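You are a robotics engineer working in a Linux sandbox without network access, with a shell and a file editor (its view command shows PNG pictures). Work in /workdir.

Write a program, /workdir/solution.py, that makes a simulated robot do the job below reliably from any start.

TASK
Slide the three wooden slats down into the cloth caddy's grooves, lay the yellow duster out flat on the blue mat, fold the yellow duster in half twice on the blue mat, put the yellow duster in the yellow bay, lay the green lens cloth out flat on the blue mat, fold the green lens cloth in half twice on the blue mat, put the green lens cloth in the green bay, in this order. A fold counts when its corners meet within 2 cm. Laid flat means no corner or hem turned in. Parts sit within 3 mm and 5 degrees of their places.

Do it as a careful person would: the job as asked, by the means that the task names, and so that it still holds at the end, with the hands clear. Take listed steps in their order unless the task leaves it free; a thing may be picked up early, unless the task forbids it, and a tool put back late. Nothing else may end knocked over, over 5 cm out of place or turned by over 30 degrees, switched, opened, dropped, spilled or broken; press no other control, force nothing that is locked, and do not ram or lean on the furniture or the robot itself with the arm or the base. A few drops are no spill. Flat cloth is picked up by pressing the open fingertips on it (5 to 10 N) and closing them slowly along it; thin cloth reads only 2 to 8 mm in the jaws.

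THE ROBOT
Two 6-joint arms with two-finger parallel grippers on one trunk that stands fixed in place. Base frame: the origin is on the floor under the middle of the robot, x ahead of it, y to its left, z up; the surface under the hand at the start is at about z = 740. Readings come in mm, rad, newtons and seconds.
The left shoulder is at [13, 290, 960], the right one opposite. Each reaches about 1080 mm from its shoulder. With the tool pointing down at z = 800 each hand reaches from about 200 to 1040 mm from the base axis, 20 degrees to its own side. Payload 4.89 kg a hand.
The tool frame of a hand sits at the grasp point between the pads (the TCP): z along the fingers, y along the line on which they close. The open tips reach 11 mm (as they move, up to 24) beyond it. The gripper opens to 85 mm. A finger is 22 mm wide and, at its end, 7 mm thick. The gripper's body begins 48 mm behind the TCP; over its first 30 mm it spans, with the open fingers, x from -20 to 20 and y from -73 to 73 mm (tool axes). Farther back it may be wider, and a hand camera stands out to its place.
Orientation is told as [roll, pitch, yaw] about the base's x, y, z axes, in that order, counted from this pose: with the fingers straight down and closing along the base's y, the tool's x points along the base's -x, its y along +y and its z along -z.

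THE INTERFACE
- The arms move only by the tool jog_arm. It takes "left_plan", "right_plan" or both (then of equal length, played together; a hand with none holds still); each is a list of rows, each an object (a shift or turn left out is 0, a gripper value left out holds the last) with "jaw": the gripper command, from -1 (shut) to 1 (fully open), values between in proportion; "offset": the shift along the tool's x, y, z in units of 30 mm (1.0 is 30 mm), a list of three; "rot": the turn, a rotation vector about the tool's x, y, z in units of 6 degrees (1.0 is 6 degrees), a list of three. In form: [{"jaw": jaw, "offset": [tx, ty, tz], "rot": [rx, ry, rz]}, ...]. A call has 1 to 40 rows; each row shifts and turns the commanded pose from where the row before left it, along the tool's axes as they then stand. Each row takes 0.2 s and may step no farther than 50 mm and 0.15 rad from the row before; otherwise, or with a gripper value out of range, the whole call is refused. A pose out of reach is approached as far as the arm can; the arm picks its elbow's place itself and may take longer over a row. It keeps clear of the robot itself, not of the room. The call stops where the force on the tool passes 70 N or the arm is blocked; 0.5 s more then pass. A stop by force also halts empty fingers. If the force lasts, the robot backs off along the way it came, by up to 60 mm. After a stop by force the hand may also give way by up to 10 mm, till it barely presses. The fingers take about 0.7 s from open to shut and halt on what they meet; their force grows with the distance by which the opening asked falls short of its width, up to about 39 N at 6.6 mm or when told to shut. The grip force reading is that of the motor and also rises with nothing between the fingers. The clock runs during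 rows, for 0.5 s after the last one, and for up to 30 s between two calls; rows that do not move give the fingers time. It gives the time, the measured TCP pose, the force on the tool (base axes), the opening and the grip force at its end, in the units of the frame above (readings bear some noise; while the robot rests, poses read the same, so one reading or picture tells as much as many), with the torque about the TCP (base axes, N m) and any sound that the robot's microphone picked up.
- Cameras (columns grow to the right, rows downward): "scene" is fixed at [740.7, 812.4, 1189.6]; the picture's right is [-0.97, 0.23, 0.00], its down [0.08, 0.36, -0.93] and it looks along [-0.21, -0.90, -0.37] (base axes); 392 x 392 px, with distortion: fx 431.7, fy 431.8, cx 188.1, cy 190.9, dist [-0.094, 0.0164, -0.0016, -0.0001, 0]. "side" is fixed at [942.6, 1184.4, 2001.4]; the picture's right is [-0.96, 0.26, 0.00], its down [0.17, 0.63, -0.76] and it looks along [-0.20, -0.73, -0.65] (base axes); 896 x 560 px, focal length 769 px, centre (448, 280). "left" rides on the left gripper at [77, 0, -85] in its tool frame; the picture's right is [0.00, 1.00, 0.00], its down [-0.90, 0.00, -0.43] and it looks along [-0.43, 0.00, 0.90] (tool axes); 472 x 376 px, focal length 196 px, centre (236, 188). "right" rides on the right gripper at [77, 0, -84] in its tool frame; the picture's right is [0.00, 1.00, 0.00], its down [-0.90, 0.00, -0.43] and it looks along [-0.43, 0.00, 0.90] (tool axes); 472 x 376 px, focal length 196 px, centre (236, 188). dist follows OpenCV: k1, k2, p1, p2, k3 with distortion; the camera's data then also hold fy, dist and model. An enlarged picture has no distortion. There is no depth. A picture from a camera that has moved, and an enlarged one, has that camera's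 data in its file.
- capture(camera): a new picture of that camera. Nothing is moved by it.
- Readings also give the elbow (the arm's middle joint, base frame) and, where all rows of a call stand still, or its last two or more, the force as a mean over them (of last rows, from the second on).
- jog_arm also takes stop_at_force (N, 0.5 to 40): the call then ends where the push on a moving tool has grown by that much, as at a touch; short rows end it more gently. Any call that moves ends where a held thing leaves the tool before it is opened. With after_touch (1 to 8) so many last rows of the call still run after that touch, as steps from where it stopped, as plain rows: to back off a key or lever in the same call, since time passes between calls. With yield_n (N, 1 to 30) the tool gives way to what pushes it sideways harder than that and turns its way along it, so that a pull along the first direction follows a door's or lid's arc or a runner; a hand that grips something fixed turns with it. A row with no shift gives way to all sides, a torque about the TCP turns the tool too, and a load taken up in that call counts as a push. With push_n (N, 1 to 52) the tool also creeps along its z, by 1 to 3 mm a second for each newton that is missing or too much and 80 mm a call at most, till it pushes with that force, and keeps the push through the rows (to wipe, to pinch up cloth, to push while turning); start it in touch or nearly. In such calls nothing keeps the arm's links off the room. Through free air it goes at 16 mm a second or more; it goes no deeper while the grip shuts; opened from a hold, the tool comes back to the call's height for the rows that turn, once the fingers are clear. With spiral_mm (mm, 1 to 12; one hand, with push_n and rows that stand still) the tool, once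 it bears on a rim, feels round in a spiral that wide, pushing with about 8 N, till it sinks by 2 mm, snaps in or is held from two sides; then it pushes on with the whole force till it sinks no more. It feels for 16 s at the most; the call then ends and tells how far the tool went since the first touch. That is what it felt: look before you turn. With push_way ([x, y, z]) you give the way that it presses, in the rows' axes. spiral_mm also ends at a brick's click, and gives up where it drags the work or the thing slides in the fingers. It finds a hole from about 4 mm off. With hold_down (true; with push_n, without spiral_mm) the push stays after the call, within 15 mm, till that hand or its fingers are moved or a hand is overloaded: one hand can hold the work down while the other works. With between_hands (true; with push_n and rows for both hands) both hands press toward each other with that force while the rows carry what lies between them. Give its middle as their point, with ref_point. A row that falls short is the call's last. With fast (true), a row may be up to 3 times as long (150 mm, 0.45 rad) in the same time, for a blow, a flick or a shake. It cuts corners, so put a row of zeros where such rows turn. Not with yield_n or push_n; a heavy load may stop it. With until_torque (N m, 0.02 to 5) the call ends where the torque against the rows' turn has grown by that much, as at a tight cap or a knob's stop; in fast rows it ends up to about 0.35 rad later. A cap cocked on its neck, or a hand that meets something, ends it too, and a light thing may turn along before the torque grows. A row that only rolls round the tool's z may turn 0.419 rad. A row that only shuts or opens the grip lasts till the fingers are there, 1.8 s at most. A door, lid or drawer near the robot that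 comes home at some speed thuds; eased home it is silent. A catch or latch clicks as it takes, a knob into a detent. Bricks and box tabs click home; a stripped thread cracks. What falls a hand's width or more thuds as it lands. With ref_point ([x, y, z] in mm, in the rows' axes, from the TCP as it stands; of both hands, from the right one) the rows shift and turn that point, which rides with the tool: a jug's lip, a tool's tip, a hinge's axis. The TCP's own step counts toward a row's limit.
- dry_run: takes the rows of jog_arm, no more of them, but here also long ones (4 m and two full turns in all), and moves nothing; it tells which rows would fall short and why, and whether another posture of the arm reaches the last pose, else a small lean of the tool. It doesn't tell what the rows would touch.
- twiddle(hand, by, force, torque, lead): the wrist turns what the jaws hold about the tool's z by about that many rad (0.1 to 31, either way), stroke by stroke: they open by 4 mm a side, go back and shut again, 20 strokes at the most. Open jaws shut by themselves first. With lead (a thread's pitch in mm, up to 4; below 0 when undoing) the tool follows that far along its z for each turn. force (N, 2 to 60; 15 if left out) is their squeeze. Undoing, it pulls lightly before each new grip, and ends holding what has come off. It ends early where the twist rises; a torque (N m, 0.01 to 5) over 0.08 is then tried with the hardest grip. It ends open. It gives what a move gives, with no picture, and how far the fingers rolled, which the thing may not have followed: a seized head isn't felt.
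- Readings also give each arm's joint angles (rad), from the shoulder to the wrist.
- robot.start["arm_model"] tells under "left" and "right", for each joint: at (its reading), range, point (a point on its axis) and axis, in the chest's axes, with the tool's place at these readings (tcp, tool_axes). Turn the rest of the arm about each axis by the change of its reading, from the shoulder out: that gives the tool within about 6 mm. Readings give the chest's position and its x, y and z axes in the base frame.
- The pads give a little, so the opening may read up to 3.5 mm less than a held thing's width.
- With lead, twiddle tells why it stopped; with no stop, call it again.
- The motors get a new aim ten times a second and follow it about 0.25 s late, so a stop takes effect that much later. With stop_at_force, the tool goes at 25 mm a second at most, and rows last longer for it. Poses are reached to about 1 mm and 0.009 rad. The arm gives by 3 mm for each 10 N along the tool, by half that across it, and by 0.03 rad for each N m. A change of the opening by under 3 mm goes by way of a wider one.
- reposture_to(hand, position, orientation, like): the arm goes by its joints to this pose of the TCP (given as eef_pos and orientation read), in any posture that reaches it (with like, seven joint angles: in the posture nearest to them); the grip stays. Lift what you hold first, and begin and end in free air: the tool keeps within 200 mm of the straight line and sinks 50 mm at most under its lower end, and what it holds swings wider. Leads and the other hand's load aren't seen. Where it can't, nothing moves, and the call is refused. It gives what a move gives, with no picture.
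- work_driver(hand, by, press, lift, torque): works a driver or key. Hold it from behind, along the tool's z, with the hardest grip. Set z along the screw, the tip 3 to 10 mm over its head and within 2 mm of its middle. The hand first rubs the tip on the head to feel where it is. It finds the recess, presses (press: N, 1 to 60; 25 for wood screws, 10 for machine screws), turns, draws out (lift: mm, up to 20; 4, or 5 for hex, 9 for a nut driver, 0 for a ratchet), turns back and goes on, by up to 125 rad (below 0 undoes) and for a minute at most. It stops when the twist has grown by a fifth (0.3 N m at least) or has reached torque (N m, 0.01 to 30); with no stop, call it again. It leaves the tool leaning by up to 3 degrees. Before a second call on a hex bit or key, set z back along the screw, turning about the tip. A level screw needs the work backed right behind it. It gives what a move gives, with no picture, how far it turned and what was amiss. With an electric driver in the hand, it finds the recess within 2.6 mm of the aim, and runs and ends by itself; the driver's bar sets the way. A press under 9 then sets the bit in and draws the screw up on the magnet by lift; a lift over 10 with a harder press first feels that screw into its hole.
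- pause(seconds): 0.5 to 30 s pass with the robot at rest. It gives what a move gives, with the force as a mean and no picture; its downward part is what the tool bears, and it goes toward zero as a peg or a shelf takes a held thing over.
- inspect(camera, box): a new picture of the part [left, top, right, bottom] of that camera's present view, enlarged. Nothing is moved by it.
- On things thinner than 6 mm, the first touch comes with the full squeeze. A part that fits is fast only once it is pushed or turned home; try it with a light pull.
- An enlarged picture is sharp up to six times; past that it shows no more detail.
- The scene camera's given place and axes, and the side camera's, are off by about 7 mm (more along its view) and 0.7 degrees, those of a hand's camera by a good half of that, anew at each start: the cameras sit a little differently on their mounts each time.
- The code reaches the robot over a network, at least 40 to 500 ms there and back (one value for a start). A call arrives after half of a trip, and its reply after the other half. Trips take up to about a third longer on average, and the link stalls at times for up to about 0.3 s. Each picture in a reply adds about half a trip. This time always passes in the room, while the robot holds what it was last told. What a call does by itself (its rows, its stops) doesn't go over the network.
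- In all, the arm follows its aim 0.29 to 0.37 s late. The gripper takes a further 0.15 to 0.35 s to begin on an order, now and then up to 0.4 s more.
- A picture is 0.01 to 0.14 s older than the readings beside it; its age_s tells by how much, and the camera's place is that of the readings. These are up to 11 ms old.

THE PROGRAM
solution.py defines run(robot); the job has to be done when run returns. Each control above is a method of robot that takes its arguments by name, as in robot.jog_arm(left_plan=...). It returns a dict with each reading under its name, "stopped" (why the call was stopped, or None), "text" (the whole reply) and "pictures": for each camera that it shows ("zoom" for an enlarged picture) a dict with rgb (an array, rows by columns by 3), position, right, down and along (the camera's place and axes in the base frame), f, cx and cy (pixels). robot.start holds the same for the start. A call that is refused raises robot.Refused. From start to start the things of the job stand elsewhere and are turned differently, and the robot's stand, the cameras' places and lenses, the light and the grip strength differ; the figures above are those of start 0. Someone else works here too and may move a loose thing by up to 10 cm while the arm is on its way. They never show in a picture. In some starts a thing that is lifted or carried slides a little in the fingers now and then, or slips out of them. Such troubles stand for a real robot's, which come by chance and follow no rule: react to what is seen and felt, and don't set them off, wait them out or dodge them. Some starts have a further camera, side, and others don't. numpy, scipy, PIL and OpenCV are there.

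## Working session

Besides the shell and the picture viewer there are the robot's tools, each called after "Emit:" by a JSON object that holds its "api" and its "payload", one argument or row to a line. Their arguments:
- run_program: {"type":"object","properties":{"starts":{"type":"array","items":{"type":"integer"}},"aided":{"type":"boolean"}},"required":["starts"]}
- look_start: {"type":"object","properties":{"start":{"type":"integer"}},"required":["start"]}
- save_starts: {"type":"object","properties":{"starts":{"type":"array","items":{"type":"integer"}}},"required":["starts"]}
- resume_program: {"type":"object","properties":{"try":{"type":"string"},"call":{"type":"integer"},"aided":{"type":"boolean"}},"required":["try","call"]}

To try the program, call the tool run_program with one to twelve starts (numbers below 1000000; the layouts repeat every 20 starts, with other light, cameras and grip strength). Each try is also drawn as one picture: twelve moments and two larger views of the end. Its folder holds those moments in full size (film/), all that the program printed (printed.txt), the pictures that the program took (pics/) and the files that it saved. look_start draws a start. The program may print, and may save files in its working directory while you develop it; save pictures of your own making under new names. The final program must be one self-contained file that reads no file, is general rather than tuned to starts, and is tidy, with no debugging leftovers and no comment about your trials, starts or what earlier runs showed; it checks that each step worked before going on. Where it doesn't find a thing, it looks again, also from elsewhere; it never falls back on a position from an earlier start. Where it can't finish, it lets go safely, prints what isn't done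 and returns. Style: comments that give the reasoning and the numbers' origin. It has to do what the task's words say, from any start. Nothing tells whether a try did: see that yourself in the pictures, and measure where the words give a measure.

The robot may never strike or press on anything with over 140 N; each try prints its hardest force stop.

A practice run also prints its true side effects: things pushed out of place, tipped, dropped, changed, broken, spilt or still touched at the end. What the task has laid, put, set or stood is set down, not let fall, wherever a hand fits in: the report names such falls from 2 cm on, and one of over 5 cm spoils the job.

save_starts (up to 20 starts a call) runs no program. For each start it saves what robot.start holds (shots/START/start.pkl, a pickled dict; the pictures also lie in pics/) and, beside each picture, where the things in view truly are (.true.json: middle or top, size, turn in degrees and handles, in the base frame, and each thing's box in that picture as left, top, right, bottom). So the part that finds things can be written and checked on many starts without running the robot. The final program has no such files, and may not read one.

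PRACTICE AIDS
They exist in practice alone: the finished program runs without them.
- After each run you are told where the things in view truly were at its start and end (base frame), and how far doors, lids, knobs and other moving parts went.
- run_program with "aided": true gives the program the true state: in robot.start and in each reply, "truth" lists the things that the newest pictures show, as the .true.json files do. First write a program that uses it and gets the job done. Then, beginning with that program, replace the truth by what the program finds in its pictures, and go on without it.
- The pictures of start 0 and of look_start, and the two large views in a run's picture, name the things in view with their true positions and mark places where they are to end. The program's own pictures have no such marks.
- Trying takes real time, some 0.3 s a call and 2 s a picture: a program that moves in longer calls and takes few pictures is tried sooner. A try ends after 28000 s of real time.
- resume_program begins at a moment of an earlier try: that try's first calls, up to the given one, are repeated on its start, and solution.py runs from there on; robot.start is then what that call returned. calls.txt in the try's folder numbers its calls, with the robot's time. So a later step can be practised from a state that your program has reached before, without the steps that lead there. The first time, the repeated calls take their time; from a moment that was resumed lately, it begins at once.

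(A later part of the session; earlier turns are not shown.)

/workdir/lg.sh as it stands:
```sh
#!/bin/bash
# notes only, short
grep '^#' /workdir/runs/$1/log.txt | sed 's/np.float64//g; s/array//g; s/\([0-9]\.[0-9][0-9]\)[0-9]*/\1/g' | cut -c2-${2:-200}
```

```bash
cd /workdir; cat > lc.sh <<'EOF'
#!/bin/bash
# cloth notes, compact
./lg.sh $1 ${2:-150} | sed -n '/spot/,$p' | grep -v ' caddy \| stretched\| bare\|pic .* $' | sed "s/'left'/L/g; s/'right'/R/g; s/  */ /g; s/\[ /[/g; s/outline //; s/\. / /g; s/\.\]/]/g" | grep -v ' lay False\| lay True' | awk '/ pic /{p=$3; tr=$0; sub(/.*TRUE/,"",tr); next} {if(p!=""){print $0" <o"p tr">"; p=""} else print}'
EOF
chmod +x lc.sh; for s in 120 121 122; do echo == $s; ./lc.sh 029_start$s; done
```

```text
== 120
t=142 spot [592 124] 215.16
t=146 None 0.35 [175.2 176.5 191.4 191.4] [23.1 27 0.6 52.8] [17.8 22 42.9 45.3] 3 19 <o1 d[131 146 151 168 201 220] z[12 1 1 12] top 58.0>
t=163 pinched [R, L] [2.4, 1.8] [2.4, 1.8]
t=190 face up 0.71 [264 202 269.8 196.9] [5.8 5.5 3 0.4] [8.2 4.7 2.2 4.2] 6 4 <o2 d[200 202 252 269 321 336] z[3 11 1 1] top 29.0>
t=204 pinched [R, L] [2.0, 2.4] [2.0, 2.4]
t=228 face up 0.96 [273.7 253.9 269.5 281.1] [11 11.7 0.5 4.1] [13.5 4.1 1.2 6.6] 5 6 <o3 d[243 262 273 277 357 387] z[1 1 7 1] top 18.0>
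t=228 brush 1 right
t=251 face up 0.46 [196.4 159.4 309.8 183.9] [23.2 19.7 15.4 72 ] [14.4 13.4 61.2 61.3] 5 22 <o4 d[108 168 175 219 224 253] z[15 20 45 4] top 48.0>
t=267 pinched [L, R] [3.4, 4.3] [2.3, 3.1]
t=293 face up 0.78 [278.8 274.3 277.7 172.9] [2.3 34.7 1 4.8] [24.8 19.6 1.7 3.2] 8 27 <o5 d[170 229 270 276 314 359] z[1 19 5 1] top 24.0>
t=306 pinched [L] [4.0] [1.9]
t=325 face up 0.73 [270.9 265.3 257 239.7] [2.4 91.2 3.3 38.5] [77.1 82.6 35.5 25.2] 3 7 <o6 d[174 193 249 264 270 371] z[1 2 1 13] top 24.0>
t=341 pinched [L, R] [4.7, 2.6] [2.4, 2.6]
t=367 face up 0.83 [185.6 269.6 263.3 284.4] [6.1 1.9 3.6 4.4] [8 2.7 3.6 12.7] 13 15 <o7 d[184 271 272 274 326 377] z[1 1 1 1] top 22.0>
t=383 pinched [R, L] [2.2, 3.0] [2.2, 3.0]
t=412 face up 0.97 [271.5 258.8 274.6 272.5] [2.9 4.9 3.7 3.6] [3 2.5 4.5 2 ] 2 3 <o8 d[257 269 269 271 370 383] z[1 2 2 1] top 14.0>
t=412 draw taut 1
t=436 face up 0.99 [272.1 273.1 272.1 270.3] [4.2 3.5 4.4 0.3] [1.8 2.2 2.1 2.2] 2 1 <o9 d[269 270 272 276 382 386] z[1 1 1 1] top 8.0>
t=436 FLAT
t=436 fold None -0.77 {R: -0.01, L: -0.01} {R: 0.0, L: 0.0} -0.7 [-0.8 0.6]
t=451 pinched [R, L] [2.4, 4.4] [2.4, 2.3]
t=466 folded 1 [136.4 273.5 139.1 274.8] [1.7 2.9 5.9 1.2] [1 2.8 1.6 1.9] 2 2 miss 5 <o10 d[135 137 271 272 302 305] z[5 3 2 4] top 10.0>
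t=466 fold (14.0, 0.3) 0.89 {R: -0.02, L: -0.02} {R: 0.3, L: 0.17} 0.0 [-1 -0]
t=482 pinched [R, L] [7.6, 3.9] [4.8, 3.4]
t=484 lying 0.0
t=504 folded 2 [139.4 140 138 139.9] [2.5 2.4 3 1.7] [1.3 1.2 1.3 1.1] 1 2 miss 9 <o12 d[134 135 137 138 192 192] z[13 13 2 18] top 18.0>
t=508 stow 34 -0.00 {R: -2.22e-16} {R: 0.0} -1.56 {R: 0.0}
t=521 pinched [R] [7.6] [4.8]
t=527 over bay [0 0 169 0 0 0 0] 4.3
t=538 IN BAY 0 0.12 TRUE d[119 126 127 132 177 179] z[11 15 10 13] top 36.0
t=544 spot [592 124] 214.83
t=548 None 0.27 [130.3 244.1 134 226.6] [9.5 59.6 45.8 29.4] [52 51.6 39.2 35.1] 5 23 <o16 d[52 84 200 207 220 231] z[1 21 1 9] top 56.0>
t=562 pinched [R] [2.1] [2.1]
t=586 face up 0.35 [393.2 110.8 359 195.6] [152.7 1.3 98.8 7.6] [135.4 92.1 90.2 141.3] 3 33 <o17 d[13 13 331 332 338 339] z[2 6 15 1] top 25.0>
t=600 STOP stopped in row 3 (left hand): the held thing left the tool; the commanded pose is now the measured one
t=601 pinched [L] [4.7] [0.0]
t=614 None 0.36 [393.8 104.3 348.8 189.5] [144.3 0.7 91.2 13.9] [128.5 85.2 80.2 133.2] 2 32 <o18 d[18 27 322 328 333 340] z[2 12 4 3] top 25.0>
t=625 pinched [L] [3.7] [3.0]
t=644 face up 0.31 [316.5 116.3 307.3 92.6] [19.5 80.1 18.1 2 ] [63.9 74.1 28.7 16.1] 4 25 <o19 d[63 68 251 282 289 308] z[1 6 12 3] top 28.0>
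t=657 pinched [L] [2.0] [2.0]
t=676 face up 0.64 [238.2 287.4 132.7 265.7] [2.4 38 3.2 24.8] [24 24.2 18.3 17.7] 2 21 <o20 d[93 197 270 278 298 313] z[3 7 8 12] top 26.0>
t=697 pinched [L, R] [4.8, 1.9] [2.4, 1.9]
t=723 EXC Traceback (most recent call last):
== 121
t=136 spot [643 127] 215.33
t=139 None 0.33 [173.7 159.1 196.4 184.4] [15.7 36.9 1.5 56.6] [27.3 32.5 46.3 49.3] 5 20 <o1 d[132 134 142 161 200 203] z[10 5 1 12] top 56.0>
t=153 pinched [R, L] [1.9, 4.7] [1.9, 2.1]
t=185 face up 0.45 [243.3 134.2 294.7 258.3] [1.9 6.8 97.6 11.1] [2.6 89.6 100.5 4.4] 3 22 <o2 d[28 245 246 260 312 320] z[1 6 1 6] top 31.0>
t=195 STOP stopped in row 9 (left hand): the held thing left the tool; the commanded pose is now the measured one
t=199 pinched [R, L] [1.9, 4.4] [1.9, 2.2]
t=221 face up 0.79 [271.4 212.2 263.1 241.4] [9.6 4.1 25.1 4.5] [7.8 15.8 17.8 6.8] 3 6 <o3 d[198 228 231 270 308 347] z[1 1 18 10] top 41.0>
t=233 pinched [L, R] [2.4, 2.8] [2.4, 2.8]
t=260 face up 0.97 [271.3 267.3 271.4 275.4] [2.3 11.3 24.6 5.2] [7.9 15.4 9.1 1.3] 2 1 <o4 d[245 258 268 272 366 371] z[2 13 7 1] top 15.0>
t=260 brush 2 right
t=273 pinched [L, R] [1.5, 2.2] [1.5, 2.2]
t=287 face down 0.77 [275.4 213.7 269 216.3] [24.9 3.1 2.8 3.5] [17.2 6.8 6.6 12.4] 13 2 <o5 d[200 212 257 271 322 347] z[7 12 14 12] top 25.0>
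t=302 pinched [L, R] [4.1, 2.2] [1.6, 2.2]
t=326 face up 0.96 [257.8 270.8 276.6 268.5] [8.3 11.1 1.9 4.3] [1.9 9.9 2.4 6.5] 2 3 <o6 d[238 262 270 272 365 372] z[2 7 11 6] top 13.0>
t=326 brush 1 right
t=345 face up 0.90 [241.4 239 276.3 271.8] [12.4 11.7 0.2 9 ] [15.5 10.8 3.3 8.4] 19 10 <o7 d[236 252 267 269 340 383] z[1 12 10 7] top 15.0>
t=356 pinched [L] [2.0] [2.0]
t=375 face up 0.42 [184.3 361.8 94.6 364.8] [116.1 2.4 1.5 64.1] [108.8 10.2 58.9 97.7] 4 10 <o8 d[14 27 350 354 355 358] z[17 17 6 9] top 25.0>
t=385 pinched [L, R] [0.1, 2.7] [0.1, 2.7]
t=395 None 0.43 [185.5 367 102.7 383.4] [132.5 2.7 2.2 68.9] [124 7.8 63.7 113.3] 2 15 <o9 d[24 25 352 352 357 358] z[15 10 9 13] top 22.0>
t=408 pinched [L] [2.2] [2.2]
t=429 face up 0.39 [182.9 283.8 117.8 299.2] [7.9 76.4 42.1 2 ] [69.2 61.7 39.1 40.6] 4 23 <o10 d[152 153 155 248 271 288] z[1 1 4 8] top 29.0>
t=441 pinched [L] [2.4] [2.4]
t=459 face up 0.40 [150.4 333.5 106.4 366.4] [1.1 99.2 53.6 3.5] [92.5 84.5 50.1 7.1] 2 21 <o11 d[14 27 353 354 357 359] z[6 8 16 15] top 29.0>
t=470 pinched [R, L] [0.0, 5.0] [0.0, 5.0]
t=480 None 0.39 [127.3 292 130 361.9] [1.2 56.4 70.9 6.8] [52.7 59.8 66.3 9.8] 7 23 <o12 d[14 34 341 345 353 358] z[10 24 17 17] top 29.0>
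t=495 pinched [L] [3.7] [2.2]
t=514 face up 0.51 [190.3 262 198.5 273.5] [1.5 5.5 4 108.2] [23.7 8.7 97.1 98.4] 6 17 <o13 d[73 180 267 271 288 296] z[6 3 3 1] top 38.0>
t=526 pinched [L, R] [3.3, 1.1] [3.3, 1.1]
t=540 None 0.51 [186.3 261.6 208.2 240.1] [0.3 1.5 9 100 ] [22.9 7.3 89 90.6] 9 20 <o14 d[80 180 241 271 279 286] z[8 3 7 12] top 37.0>
t=553 pinched [L, R] [2.9, 2.9] [2.9, 2.6]
t=578 face up 0.74 [270.7 213.4 250.5 311.1] [7.6 2.7 1.5 84.1] [3.9 2.4 69.9 75 ] 2 25 <o15 d[158 211 269 279 310 327] z[1 4 12 10] top 22.0>
t=590 pinched [L, R] [2.8, 2.4] [2.8, 2.0]
t=614 face up 0.92 [257.9 267 271.3 272.1] [2.5 27.7 32.3 8.4] [19.8 25.5 19.4 4.3] 3 3 <o16 d[221 233 258 269 344 348] z[7 1 9 1] top 25.0>
t=626 pinched [L, R] [1.8, 2.4] [1.8, 2.4]
t=640 face down 0.77 [265.2 211.4 275.8 213.6] [4.5 11.4 3.3 2.4] [2.1 3.7 3.8 1.7] 6 4 <o17 d[197 213 251 266 316 342] z[1 8 14 16] top 26.0>
t=652 pinched [L, R] [1.5, 2.8] [1.5, 2.8]
t=674 face up 0.98 [273.4 274.9 259.6 275.1] [11.8 3.5 2.6 9.3] [1.9 2.2 6.6 1.6] 2 2 <o18 d[255 258 269 271 370 375] z[3 6 5 1] top 14.0>
t=674 brush 0 right
t=693 face up 0.52 [245.6 276.2 174.9 210.4] [86.3 3.8 34.6 26.9] [71.7 25.5 24.3 76.2] 5 45 <o19 d[151 157 175 240 268 281] z[1 5 1 9] top 53.0>
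t=705 pinched [R, L] [2.6, 0.0] [2.6, 0.0]
t=716 None 0.52 [250.9 268.8 184.2 217.2] [95.8 4 25.7 20.4] [81 18.5 19 89.4] 3 45 <o20 d[156 158 185 240 258 287] z[1 1 1 11] top 51.0>
t=721 EXC Traceback (most recent call last):
== 122
t=245 spot [568 148] 214.88
t=248 None 0.34 [155.8 163.7 189.5 196.3] [27.7 3.3 1.4 53.8] [21.9 12.1 43.8 46.3] 3 19 <o3 d[128 148 152 165 200 219] z[13 14 1 12] top 57.0>
t=263 pinched [R, L] [3.5, 3.6] [3.2, 1.6]
t=287 face up 0.85 [267.2 223.5 264.3 252.7] [2.6 3.8 1.6 0.8] [9.5 1.4 2.6 1.5] 11 5 <o4 d[228 255 265 266 353 364] z[1 1 3 1] top 20.0>
t=300 pinched [R, L] [2.9, 2.5] [2.3, 2.5]
t=314 face down 0.80 [211.4 273.9 230 268.2] [2 7.1 4.6 0.8] [2.4 4.1 3.2 7.2] 4 6 <o5 d[213 224 264 273 337 355] z[13 1 5 14] top 19.0>
t=325 pinched [R, L] [2.6, 1.8] [2.4, 1.8]
t=346 face up 0.99 [273.1 268 273 273.4] [3.8 3.1 6.3 6 ] [2.1 2 4.4 1.4] 2 2 <o6 d[266 266 272 273 375 387] z[1 1 1 1] top 8.0>
t=346 FLAT
t=346 fold None 0.04 {R: -0.03, L: -0.03} {R: 0.0, L: 0.0} -0.7 [-0.8 0.6]
t=358 pinched [R, L] [2.9, 2.6] [2.9, 2.6]
t=373 folded 1 [119.9 290.4 134.3 274.9] [2 12.1 16.6 0.7] [5.5 2.8 8.8 11 ] 11 6 miss 37 <o7 d[120 136 271 276 298 306] z[3 2 2 10] top 13.0>
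t=373 OPEN OUT
t=385 pinched [R, L] [2.5, 3.4] [2.5, 3.4]
t=406 None 0.51 [217.9 302.6 109.4 268.4] [74.9 8.4 29 0.8] [68.9 11.4 24 59.5] 17 36 <o8 d[107 130 258 271 277 301] z[7 1 3 9] top 35.0>
t=419 pinched [R, L] [2.6, 2.0] [2.6, 2.0]
t=443 face up 0.92 [258 272.2 249.8 271.6] [4.1 3.9 7.2 1.1] [2.3 3.9 11.6 5.4] 4 5 <o9 d[247 255 266 276 352 385] z[10 14 1 1] top 17.0>
t=443 draw taut 2
t=464 face up 0.95 [258 269.8 266.3 273 ] [1.8 4.1 7.9 2.1] [2.3 3.7 10.4 5.5] 4 5 <o10 d[255 258 266 275 355 389] z[14 1 1 7] top 16.0>
t=464 draw taut 0
t=482 face up 0.96 [266.9 269 264.4 271.5] [0.4 3.2 7.6 1.4] [1.4 3 9.9 7.3] 3 4 <o11 d[255 265 268 274 360 390] z[13 1 1 7] top 15.0>
t=496 pinched [L, R] [2.4, 2.0] [1.9, 2.0]
t=512 face down 0.74 [208.8 253.2 214.2 272.2] [13.3 4.2 7.7 3 ] [18 5.3 1.4 14.9] 19 3 <o12 d[202 205 261 265 318 346] z[3 18 7 5] top 19.0>
t=522 pinched [L, R] [0.0, 2.4] [0.0, 2.4]
t=530 None 0.76 [213.3 257.9 213.2 272.8] [6.9 1.1 11.2 5.6] [17.5 6.7 1.7 5.4] 18 2 <o13 d[201 209 263 268 329 342] z[2 22 7 1] top 22.0>
t=542 pinched [L] [2.4] [2.4]
t=561 face up 0.45 [299.2 132.9 335.7 164.4] [39.4 0.8 85 3 ] [24 77.7 74.9 34.1] 5 22 <o14 d[71 159 249 252 290 329] z[6 1 6 1] top 44.0>
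t=571 pinched [L] [2.4] [2.4]
t=589 face up 0.52 [105.9 312.4 251.4 314.8] [17.9 13.9 4.4 127.3] [12.3 18.2 116.5 112.2] 19 27 <o15 d[53 120 272 281 336 361] z[1 10 1 6] top 32.0>
t=601 pinched [R, L] [2.8, 2.2] [2.8, 2.2]
t=625 face up 0.84 [270 245 275 236.7] [1 0.4 1.5 53.4] [2 1.8 42.4 43.4] 2 3 <o16 d[163 242 272 281 313 365] z[1 6 13 11] top 26.0>
t=637 pinched [R, L] [2.5, 5.9] [2.5, 2.3]
t=658 face up 0.87 [244.7 271.5 234.1 267.1] [1.8 2 1 2 ] [6.2 2.2 5 4.1] 6 4 <o17 d[230 247 268 274 353 368] z[4 1 2 10] top 23.0>
t=671 pinched [L, R] [1.5, 4.0] [1.5, 2.5]
t=688 face down 0.79 [216.7 265.2 227.3 269.5] [12.3 1.1 1.7 3.4] [3.4 10.7 2.2 8.1] 3 3 <o18 d[207 221 262 270 339 343] z[10 16 2 13] top 22.0>
t=699 pinched [L, R] [2.0, 2.4] [2.0, 2.4]
t=720 face up 0.99 [273.8 269.4 271.1 272.1] [4 1.1 2.1 1.2] [1.7 1.6 3.5 2.3] 2 1 <o19 d[269 270 272 273 382 385] z[1 8 2 14] top 14.0>
t=720 FLAT
t=720 fold None 0.03 {R: 0.00, L: 0.00} {R: 0.0, L: 0.0} -0.7 [-0.8 0.6]
t=724 EXC Traceback (most recent call last):
```

```bash
cd /workdir; grep -A8 't=228 brush' runs/029_start120/log.txt | cut -c1-330; for s in 123 124 125 126; do echo == $s; ./lc.sh 029_start$s; done
```

```text
#t=228 brush 1 right
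   t=233.7 w=645 l n20 p[587.  128.7 798.8] e[-0.6  0.8 -1.7] F[ 0.6 -0.3 -0.5] o0.0 | r n20 p[689.   34.6 799.6] e[-0.3  0.1 -0.9] F[-0.2  0.3 -0.3] o0.1 |   
   t=236.0 w=653 l n3 p[586.9 128.7 769. ] e[-0.7  0.8 -0.5] F[-1.2  0.7  0.7] o0.0 | r n3 p[689.9  34.  767.8] e[ 0.6 -0.5 -1.7] F[ 0.6  0.7 -0.4] o0.1 |   
   t=237.5 w=659 l n3 p[586.6 128.5 767.2] e[-1.   0.6 -2.3] F[ 0.   0.3 -0.1] o0.0 | r n3 p[689.1  34.9 766.6] e[-0.2  0.4 -2.9] F[-0.1 -0.1  1.3] o0.1 |  {'push_n': 2} 
   t=238.9 w=666 l n3 p[588.  128.2 766.4] e[ 1.4 -0.3 -0.8] F[-1.9  0.7  8.6] o0.0 |  {'push_n': 10.0, 'hold_down': True} 
   t=241.4 w=683 r n8 p[728.2  -0.7 766.1] e[-4.2  4.4 -0.5] F[-12.1  11.2   6. ] o0.1 |  {'push_n': 1.5} 
   t=243.2 w=693 l n5 p[590.3 124.6 829.9] e[ 2.3 -3.6 -6.5] F[ 7.3 -7.   0.2] o0.0 | r n5 p[729.7  -0.7 831.9] e[ 1.5  0.  -4.2] F[-7.   8.6  0.5] o0.1 |   
   t=248.4 w=709 l n21 p[ 623.4  125.6 1067.8] e[ 0.   0.2 -7.2] F[-0.1 -0.5 -0.1] o0.0 | r n21 p[ 430.1 -310.6 1078.4] e[ 0.1 -0.6 -1.6] F[-0.4  0.2 -0.3] o0.1 |   
   t=251.2 w=716 l n6 p[ 711.3    6.  1067.4] e[-1.8 -0.6 -7.6] F[0.3 0.5 1. ] o0.0 | r n6 p[ 429.8 -311.2 1078.9] e[-0.2 -1.2 -1.1] F[-0.2  0.1 -1.4] o0.1 |   
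== 123
t=161 spot [571 106] 216.86
t=164 None 0.35 [176.7 175.2 191.6 191.6] [23 29.4 1.1 54.5] [19.9 24.6 44.5 46.8] 2 19 <o1 d[129 145 152 168 201 220] z[13 1 1 12] top 58.0>
t=181 pinched [R, L] [10.7, 2.5] [10.5, 2.5]
t=210 face up 0.32 [87.3 256.8 126.4 328.9] [34.1 0.9 49.7 9.7] [29 45.7 44 26.4] 7 24 <o2 d[41 65 277 297 303 316] z[1 15 7 1] top 38.0>
t=226 pinched [R, L] [2.2, 6.6] [2.2, 2.0]
t=254 face up 0.54 [281.1 231.8 266.8 134.6] [47.5 2.5 0.9 11.1] [48.3 18.3 4.3 40.3] 25 27 <o3 d[77 229 250 268 322 359] z[14 1 1 14] top 24.0>
t=268 pinched [R, L] [2.3, 4.1] [2.3, 1.9]
t=293 face up 0.56 [236.5 163.9 305.3 278.2] [7.8 107.6 33.3 19.9] [95.5 105.4 21.1 14.2] 39 22 <o4 d[106 251 254 258 281 322] z[11 14 6 1] top 32.0>
t=307 pinched [L, R] [2.7, 2.4] [2.2, 2.4]
t=331 face up 0.97 [267.2 270.3 269.9 267.6] [5.8 4 2.8 2.3] [2 4.8 4.8 2.2] 5 2 <o5 d[263 268 270 274 379 382] z[6 1 7 1] top 9.0>
t=331 FLAT
t=331 fold None -0.30 {R: 0.01, L: 0.01} {R: 0.0, L: 0.0} -0.7 [-0.8 0.6]
t=345 pinched [R, L] [2.6, 2.4] [2.6, 2.4]
t=362 folded 1 [135.8 283.3 139 272.2] [1 6.3 11.2 3.1] [2.3 1.3 10.2 2.6] 5 5 miss 11 <o6 d[132 143 271 273 304 306] z[9 1 5 15] top 16.0>
t=362 OPEN OUT
t=377 pinched [R, L] [3.2, 2.8] [2.8, 2.8]
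t=400 None 0.91 [273.5 232 272 259.2] [2.6 4.7 6.4 2 ] [1.4 1.5 13.8 1.5] 15 5 <o7 d[220 271 272 275 354 379] z[1 4 5 1] top 20.0>
t=414 pinched [L, R] [2.1, 2.0] [2.1, 2.0]
t=429 face down 0.85 [273 230.4 273 230.4] [1.7 5.5 3.1 3.4] [1.2 2.5 1.6 1.3] 4 0 <o8 d[219 232 274 274 354 356] z[2 1 12 1] top 12.0>
t=442 pinched [L, R] [2.5, 2.4] [2.5, 1.8]
t=465 face up 0.97 [260 271 273.6 270.8] [1.8 2.8 3.5 2.1] [3 2.6 1.6 3.6] 4 2 <o9 d[263 273 274 274 379 388] z[1 1 1 6] top 13.0>
t=465 draw taut 0
t=486 face up 0.99 [272.6 272 269.9 272 ] [2 3 2.5 0.7] [1.5 1.4 2.2 3.2] 3 1 <o10 d[272 273 274 274 384 389] z[1 1 1 6] top 8.0>
t=486 FLAT
t=486 fold None -0.02 {R: 0.01, L: 0.01} {R: 0.0, L: 0.0} -0.7 [-0.8 0.6]
t=501 pinched [R, L] [2.5, 4.5] [2.5, 2.3]
t=519 folded 1 [145.5 285.9 131.4 271.9] [1 14.2 4.7 1.4] [12.8 1.4 1.9 5 ] 5 5 miss 22 <o11 d[135 151 272 274 305 312] z[3 4 1 7] top 14.0>
t=519 OPEN OUT
t=534 pinched [R, L] [4.2, 3.7] [2.3, 2.4]
t=557 None 0.99 [266.5 275.6 272.1 272.8] [3.6 1.1 2.5 3.4] [1.2 1.5 1.9 1.6] 2 2 <o12 d[269 270 273 274 383 385] z[1 3 6 1] top 12.0>
t=557 FLAT
t=557 fold None -0.12 {R: 0.01, L: 0.01} {R: 0.0, L: 0.0} -0.7 [-0.8 0.6]
t=572 pinched [R, L] [2.3, 4.3] [2.3, 2.4]
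t=588 folded 1 [132.3 278.7 137.7 273.3] [2.3 4.2 4.3 1.8] [1.6 2.4 1.6 2.2] 2 2 miss 10 <o13 d[129 135 270 277 301 306] z[12 6 7 5] top 12.0>
t=588 fold (14.0, 0.3) 0.86 {R: 0.00, L: 0.00} {R: 0.3, L: 0.17} 0.0 [-1 -0]
t=605 pinched [R, L] [2.7, 8.0] [2.4, 3.2]
t=607 lying 0.07
t=627 folded 2 [134.7 202 162.2 137.7] [2.7 2.2 59 0.5] [1.6 51.5 49.4 6 ] 2 23 miss 141 <o15 d[132 133 134 143 184 199] z[14 11 17 32] top 47.0>
t=627 OPEN OUT
t=639 pinched [R, L] [0.0, 4.9] [0.0, 4.9]
t=653 None 0.29 [200.3 162.2 132 135.4] [2.4 60.4 0.6 2.3] [50.4 50.7 5.4 1.4] 4 23 <o16 d[127 134 136 149 184 202] z[8 12 15 19] top 27.0>
t=670 pinched [L, R] [3.8, 4.2] [3.4, 2.3]
t=690 LOST
t=698 None 0.29 [18.9 291.4 135.2 320.5] [17.2 0.5 21.6 5.6] [16.1 9.9 17.5 14.3] 10 40 <o17 d[13 108 277 281 311 312] z[13 13 7 1] top 49.0>
t=710 pinched [L, R] [0.0, 6.9] [0.0, 6.9]
t=720 EXC Traceback (most recent call last):
== 124
t=168 spot [547 154] 215.49
t=171 None 0.33 [178.4 167.1 185.9 177.7] [20.8 35.6 1.3 50.2] [25.5 31.4 40.5 43.7] 2 16 <o1 d[126 139 142 166 200 205] z[12 7 1 12] top 57.0>
t=181 STOP left hand out of reach, approached as far as the arm can: row 18 (row 18: the arm would meet the other arm; short by 11.0 mm and 0.07 rad)
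t=181 TRAVEL STOPPED a pose was out of reach
t=195 STOP right hand out of reach, approached as far as the arm can: row 16 (row 16: the arm would meet the other arm; short by 10.0 mm and 0.01 rad
t=195 TRAVEL STOPPED a pose was out of reach
t=196 STOP left hand out of reach, approached as far as the arm can: row 1 (row 1: the arm would meet the other arm; short by 16.0 mm and 0.14 rad)
t=204 TROUBLE a free move was stopped: a pose was out of reach
t=213 spot [547 154] 215.49
t=216 None 0.33 [179 167.1 184.6 177.2] [21.2 34.9 1.4 49.1] [25 30.8 39.5 42.5] 2 15 <o2 d[126 139 142 166 200 205] z[12 7 1 12] top 57.0>
t=233 pinched [R, L] [2.4, 1.8] [1.3, 1.8]
t=266 face up 0.58 [261.5 172.2 305.9 277.3] [4.2 13.4 114.7 12.7] [10.2 105.4 108 7.8] 3 18 <o3 d[36 268 271 272 327 352] z[1 1 11 9] top 31.0>
t=281 pinched [L, R] [2.3, 3.5] [2.3, 1.9]
t=303 face up 0.83 [266 272.6 191.8 270.4] [6.4 2.7 10.3 1.9] [2.8 2.3 6.8 11.3] 11 16 <o4 d[192 265 268 272 335 366] z[6 1 1 5] top 20.0>
t=318 pinched [L, R] [4.9, 2.2] [1.9, 2.2]
t=344 face up 1.00 [271.3 271.1 276.7 273.8] [3.6 1.6 11.1 2.4] [1.6 2.6 5.4 1.2] 2 1 <o5 d[264 270 274 276 380 387] z[2 1 1 3] top 13.0>
t=344 brush 2 right
t=367 face up 0.44 [292.3 192.2 220.3 172.2] [6.1 34.5 80 2.8] [28.3 72.5 75 1.7] 3 21 <o6 d[14 172 267 268 297 306] z[3 10 12 1] top 37.0>
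t=381 pinched [L, R] [1.5, 4.4] [1.5, 3.2]
t=403 face up 0.64 [266.2 224.6 213 174.7] [1.8 2.5 4.8 13.1] [2.6 2.3 5.4 15.1] 20 14 <o7 d[147 212 244 257 302 310] z[13 15 9 1] top 22.0>
t=416 pinched [L] [3.3] [3.3]
t=437 face up 0.30 [49.7 230.1 193.2 350 ] [15.6 4 13.1 110.7] [12.7 11.3 99.6 92.6] 20 45 <o8 d[45 66 222 233 248 269] z[11 15 3 1] top 32.0>
t=453 pinched [L, R] [3.2, 7.5] [3.2, 7.5]
t=479 face up 0.81 [266 250.5 233.7 250 ] [28 14.2 9.5 0.3] [22.8 9.6 4.1 20.4] 27 7 <o9 d[225 241 243 248 324 352] z[4 11 18 10] top 28.0>
t=494 pinched [R, L] [1.5, 1.7] [1.5, 1.7]
t=519 face up 0.88 [250.8 253.8 270.9 260.3] [9.6 10 7.2 2.1] [10.5 2.6 3.8 8.7] 5 7 <o10 d[228 247 266 266 347 364] z[7 18 10 1] top 26.0>
t=533 pinched [R, L] [4.5, 2.8] [2.5, 2.8]
t=552 face down 0.68 [271.8 202.4 265.7 188.8] [1.2 16.2 27 2.4] [17.8 18.9 15.4 2.5] 5 3 <o11 d[176 188 236 262 297 319] z[4 7 2 6] top 23.0>
t=568 pinched [R, L] [2.6, 2.5] [2.6, 2.5]
t=593 face up 0.97 [269.6 265.5 272.3 273.6] [8.3 3.6 24.4 1 ] [7.8 14.3 12.4 4 ] 3 1 <o12 d[248 257 266 267 350 383] z[8 2 8 3] top 11.0>
t=593 brush 2 right
t=618 face up 0.40 [254.6 152.9 224.7 178.3] [37.3 66.8 27.1 12.9] [60.6 58.2 19.5 27.2] 5 15 <o13 d[48 163 206 223 232 243] z[5 35 11 18] top 55.0>
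t=634 pinched [L, R] [2.9, 2.0] [2.9, 2.0]
t=658 face up 0.60 [223.3 235.2 195.1 216.6] [1.4 34.2 3.2 2.7] [23 24.8 2.3 3.3] 5 10 <o14 d[182 190 219 231 292 292] z[8 7 8 8] top 31.0>
t=671 pinched [L] [4.3] [2.0]
t=690 face up 0.53 [301.6 191.2 365.6 126.9] [5.6 1.7 94.9 47.1] [3.2 84.4 78.4 43.5] 5 30 <o15 d[103 156 227 258 301 322] z[11 9 7 12] top 28.0>
t=705 pinched [L, R] [4.3, 6.0] [4.3, 2.4]
t=721 EXC Traceback (most recent call last):
== 125
t=155 spot [547 142] 216.91
t=159 None 0.34 [169.6 172.7 192 192.2] [24 23.2 1.4 54.1] [18.4 18.8 44 46.5] 2 19 <o1 d[131 146 151 168 201 220] z[12 1 1 12] top 58.0>
t=174 pinched [R, L] [2.5, 1.9] [2.5, 1.9]
t=202 face up 0.82 [268 203.7 267.2 251.3] [1.3 0.7 8 0.6] [3.5 2.3 3.5 9 ] 9 9 <o2 d[200 256 266 275 342 363] z[1 1 1 1] top 25.0>
t=217 pinched [L, R] [1.9, 2.6] [1.9, 2.6]
t=240 face up 0.91 [246.4 271.1 257.2 271.3] [1.5 4.8 4.3 11.6] [1.8 2.4 2.9 6.2] 2 2 <o3 d[242 245 273 275 363 369] z[9 1 1 11] top 21.0>
t=254 pinched [R, L] [2.1, 1.8] [2.1, 1.8]
t=268 face down 0.84 [231.4 271.8 228.6 274.1] [1.1 1.5 1.4 0.5] [2.1 1.3 1.6 1.3] 3 1 <o4 d[227 232 274 277 358 360] z[9 8 1 15] top 15.0>
t=280 pinched [R, L] [2.0, 2.4] [2.0, 2.4]
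t=303 face up 0.98 [278.9 262.2 263.1 275.4] [4 4.6 2 4 ] [2.4 1.6 4.7 2.2] 9 5 <o5 d[258 274 275 277 383 384] z[2 4 1 3] top 12.0>
t=303 draw taut 1
t=323 face up 1.0 [278.2 269.9 267.3 272.5] [3.9 2.1 1 2.1] [1.9 1.2 2.3 1.5] 4 2 <o6 d[270 271 274 279 387 387] z[2 5 1 3] top 8.0>
t=323 FLAT
t=323 fold None 0.03 {R: 0.02, L: 0.02} {R: 0.0, L: 0.0} -0.7 [-0.8 0.6]
t=336 pinched [R, L] [2.4, 2.5] [2.4, 2.5]
t=352 folded 1 [135.4 276.4 135.4 277.7] [1.7 1.1 3.8 0.8] [1.3 1.2 1.3 1.2] 1 1 miss 5 <o7 d[133 138 277 279 309 310] z[1 3 1 10] top 10.0>
t=352 fold (14.0, 0.3) 0.87 {R: -0.00, L: -0.00} {R: 0.3, L: 0.17} 0.0 [-1 -0]
t=367 pinched [R, L] [3.5, 3.4] [3.3, 3.4]
t=369 lying 0.0
t=392 folded 2 [137.7 142.8 140.4 137.3] [2.1 2.3 5 2.3] [1.1 1.4 1.5 1.2] 1 2 miss 15 <o9 d[134 136 137 143 193 195] z[13 13 1 12] top 15.0>
t=395 stow 44 -0.01 {R: 2.22e-16} {R: 0.0} -1.58 {R: 0.0}
t=409 pinched [R] [7.0] [4.3]
t=415 over bay [0 0 169 0 0 0 0] 4.0
t=426 IN BAY 8 0.21 TRUE d[100 126 131 131 172 173] z[15 17 22 5] top 40.0
t=426 FETCH True
t=441 pinched [R] [6.1] [6.0]
t=460 None 0.27 [132.9 156.4 211.6 136.4] [2.5 8.6 67.4 11 ] [4 58.3 60 6 ] 5 23 <o13 d[95 113 124 180 188 195] z[22 16 5 12] top 32.0>
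t=476 pinched [L, R] [3.5, 1.8] [3.2, 1.8]
t=504 face up 0.41 [195.3 247.5 180.1 156 ] [62.5 1.4 12.4 0.9] [57.6 3.4 8.3 55 ] 11 19 <o14 d[94 174 211 221 244 284] z[9 2 1 7] top 24.0>
t=518 pinched [R, L] [2.0, 2.0] [2.0, 2.0]
t=551 face up 0.44 [241.3 219.5 300.4 156 ] [16.6 113.6 6.2 15.4] [99.5 106.3 10.7 15.4] 16 45 <o15 d[91 165 236 246 263 292] z[8 3 1 8] top 33.0>
t=566 pinched [R, L] [2.4, 6.1] [2.4, 3.1]
t=589 face up 0.59 [257.8 200.1 235.8 173.3] [3.4 10.7 3.2 6.3] [7.4 8.5 20.3 3.2] 12 7 <o16 d[165 187 233 259 296 308] z[2 1 9 8] top 34.0>
t=602 pinched [L, R] [2.5, 2.5] [2.5, 2.5]
t=626 face up 0.97 [264.9 267.8 270.3 270.5] [1.3 0.5 5.7 2.4] [1.4 2.3 2.6 2.2] 3 1 <o17 d[265 269 269 273 379 382] z[4 3 3 4] top 11.0>
t=626 FLAT
t=626 fold None -0.03 {R: -0.00, L: -0.00} {R: 0.0, L: 0.0} -0.7 [-0.8 0.6]
t=639 pinched [R, L] [7.5, 2.5] [2.7, 2.5]
t=654 folded 1 [122.6 279.9 139.1 272.2] [1.7 3.2 6.6 1.6] [1.5 2.6 1.3 1.7] 2 4 miss 29 <o18 d[121 134 271 281 302 305] z[17 3 1 8] top 19.0>
t=654 OPEN OUT
t=669 pinched [R, L] [1.9, 3.1] [1.9, 3.1]
t=691 None 0.54 [271.7 172.3 283.1 264.8] [152.9 35.1 3.1 5.4] [137.5 28.6 12.6 142.6] 18 29 <o19 d[118 210 227 246 263 297] z[2 1 4 1] top 29.0>
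t=704 pinched [L, R] [2.0, 2.5] [2.0, 2.5]
t=722 EXC Traceback (most recent call last):
== 126
t=175 spot [547 130] 215.30
t=178 None 0.35 [173.1 176.1 193.1 191.9] [22.6 26.2 1.1 54.2] [17.4 21.1 44 46.5] 3 19 <o1 d[131 146 151 168 201 220] z[12 1 1 12] top 58.0>
t=196 pinched [R, L] [2.2, 3.8] [2.2, 2.0]
t=223 face up 0.84 [268.7 208.7 269.6 256.4] [1.5 0.1 6.7 0.2] [10.2 4.3 4.4 3 ] 11 10 <o2 d[202 266 267 273 342 368] z[1 12 1 1] top 25.0>
t=240 pinched [R, L] [2.2, 2.2] [2.2, 2.2]
t=268 face up 1.00 [272.8 272.2 272.8 272.2] [3.4 12.3 0.3 0.7] [8 2.7 3.9 1.3] 4 0 <o3 d[261 272 275 277 379 387] z[1 13 1 1] top 13.0>
t=268 brush 1 right
t=286 face up 0.91 [244.4 244.5 273.5 273.6] [2.9 9.1 1 5 ] [7.8 14.7 1.8 2.9] 21 7 <o4 d[252 262 273 274 362 387] z[1 10 1 1] top 14.0>
t=300 pinched [L, R] [2.1, 3.2] [2.1, 1.9]
t=323 face up 0.93 [252.7 273.8 252.3 266.3] [0.9 2 1.1 1.2] [2.6 1.6 1.5 14.6] 16 4 <o5 d[255 268 272 272 366 388] z[5 10 1 1] top 14.0>
t=336 pinched [L] [2.3] [2.3]
t=361 face up 0.42 [198.1 353.4 87.1 342.3] [1.8 134.6 33.6 3.7] [124.9 119.3 28.6 7.9] 7 23 <o6 d[39 62 318 329 344 361] z[1 2 8 7] top 29.0>
t=382 pinched [L, R] [2.1, 3.0] [2.1, 3.0]
t=408 face up 0.35 [166 241.4 145.4 233.2] [5.5 56.9 42.8 0.9] [47.2 46.6 39.8 8.6] 9 25 <o7 d[127 136 150 178 235 270] z[1 9 8 2] top 64.0>
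t=420 pinched [R, L] [1.1, 1.0] [1.1, 1.0]
t=434 None 0.35 [167.9 242 149.6 234.3] [0.3 62.5 44.2 2.4] [53.5 51.8 40.9 12.5] 3 27 <o8 d[27 123 226 238 253 275] z[1 1 1 2] top 39.0>
t=447 pinched [L] [2.1] [2.1]
t=467 face up 0.51 [83.7 385.8 267 284.1] [9.1 13.8 114.6 23.1] [10.3 97.2 98.8 13.5] 9 45 <o9 d[64 134 255 269 320 356] z[1 4 5 5] top 34.0>
t=482 pinched [L, R] [2.3, 4.7] [2.3, 2.1]
t=506 face up 0.65 [248.3 249 243.2 183.4] [15.2 14.9 13.5 1.8] [11 6.1 21 6.5] 4 16 <o10 d[168 221 240 244 271 339] z[1 12 1 7] top 31.0>
t=522 pinched [R, L] [1.6, 2.5] [1.6, 2.5]
t=546 face up 0.65 [274.1 255.6 236.7 139.3] [9.8 12 11.8 0.7] [4.3 5.6 8.6 7 ] 10 23 <o11 d[155 207 239 251 268 327] z[21 4 6 9] top 27.0>
t=561 pinched [R, L] [3.9, 3.2] [3.9, 2.2]
t=586 face up 0.80 [261.1 232.7 258 261.2] [5.1 17.2 26.3 34 ] [18.4 13.5 20.1 26.9] 7 5 <o12 d[211 213 236 258 312 336] z[3 4 7 2] top 35.0>
t=602 pinched [R, L] [4.8, 2.0] [1.9, 2.0]
t=632 face up 0.76 [266.3 210 253.1 244 ] [8.3 2.3 23.1 30 ] [2 19.7 20.3 17.2] 2 14 <o13 d[208 210 218 260 288 342] z[1 1 20 12] top 27.0>
t=645 pinched [L, R] [2.5, 2.4] [2.5, 2.4]
t=668 face up 0.94 [265.7 257.1 269.9 272.8] [5 8.1 7.3 3.9] [12.8 4 2.1 4.3] 4 6 <o14 d[253 255 260 270 353 381] z[1 1 6 14] top 23.0>
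t=668 draw taut 1
t=684 face up 0.94 [271.8 265.5 261.3 267.6] [3.9 3.1 13.1 2.3] [3 10.8 3.7 2.6] 3 5 <o15 d[249 260 268 270 354 386] z[1 1 1 12] top 22.0>
t=684 brush 2 right
t=709 face up 0.30 [150.9 229.6 138.1 220.4] [1.5 83.7 4.3 12.2] [75.1 79.3 9.8 9.5] 6 7 <o16 d[147 153 197 199 215 269] z[4 36 1 1] top 67.0>
t=720 EXC Traceback (most recent call last):
```

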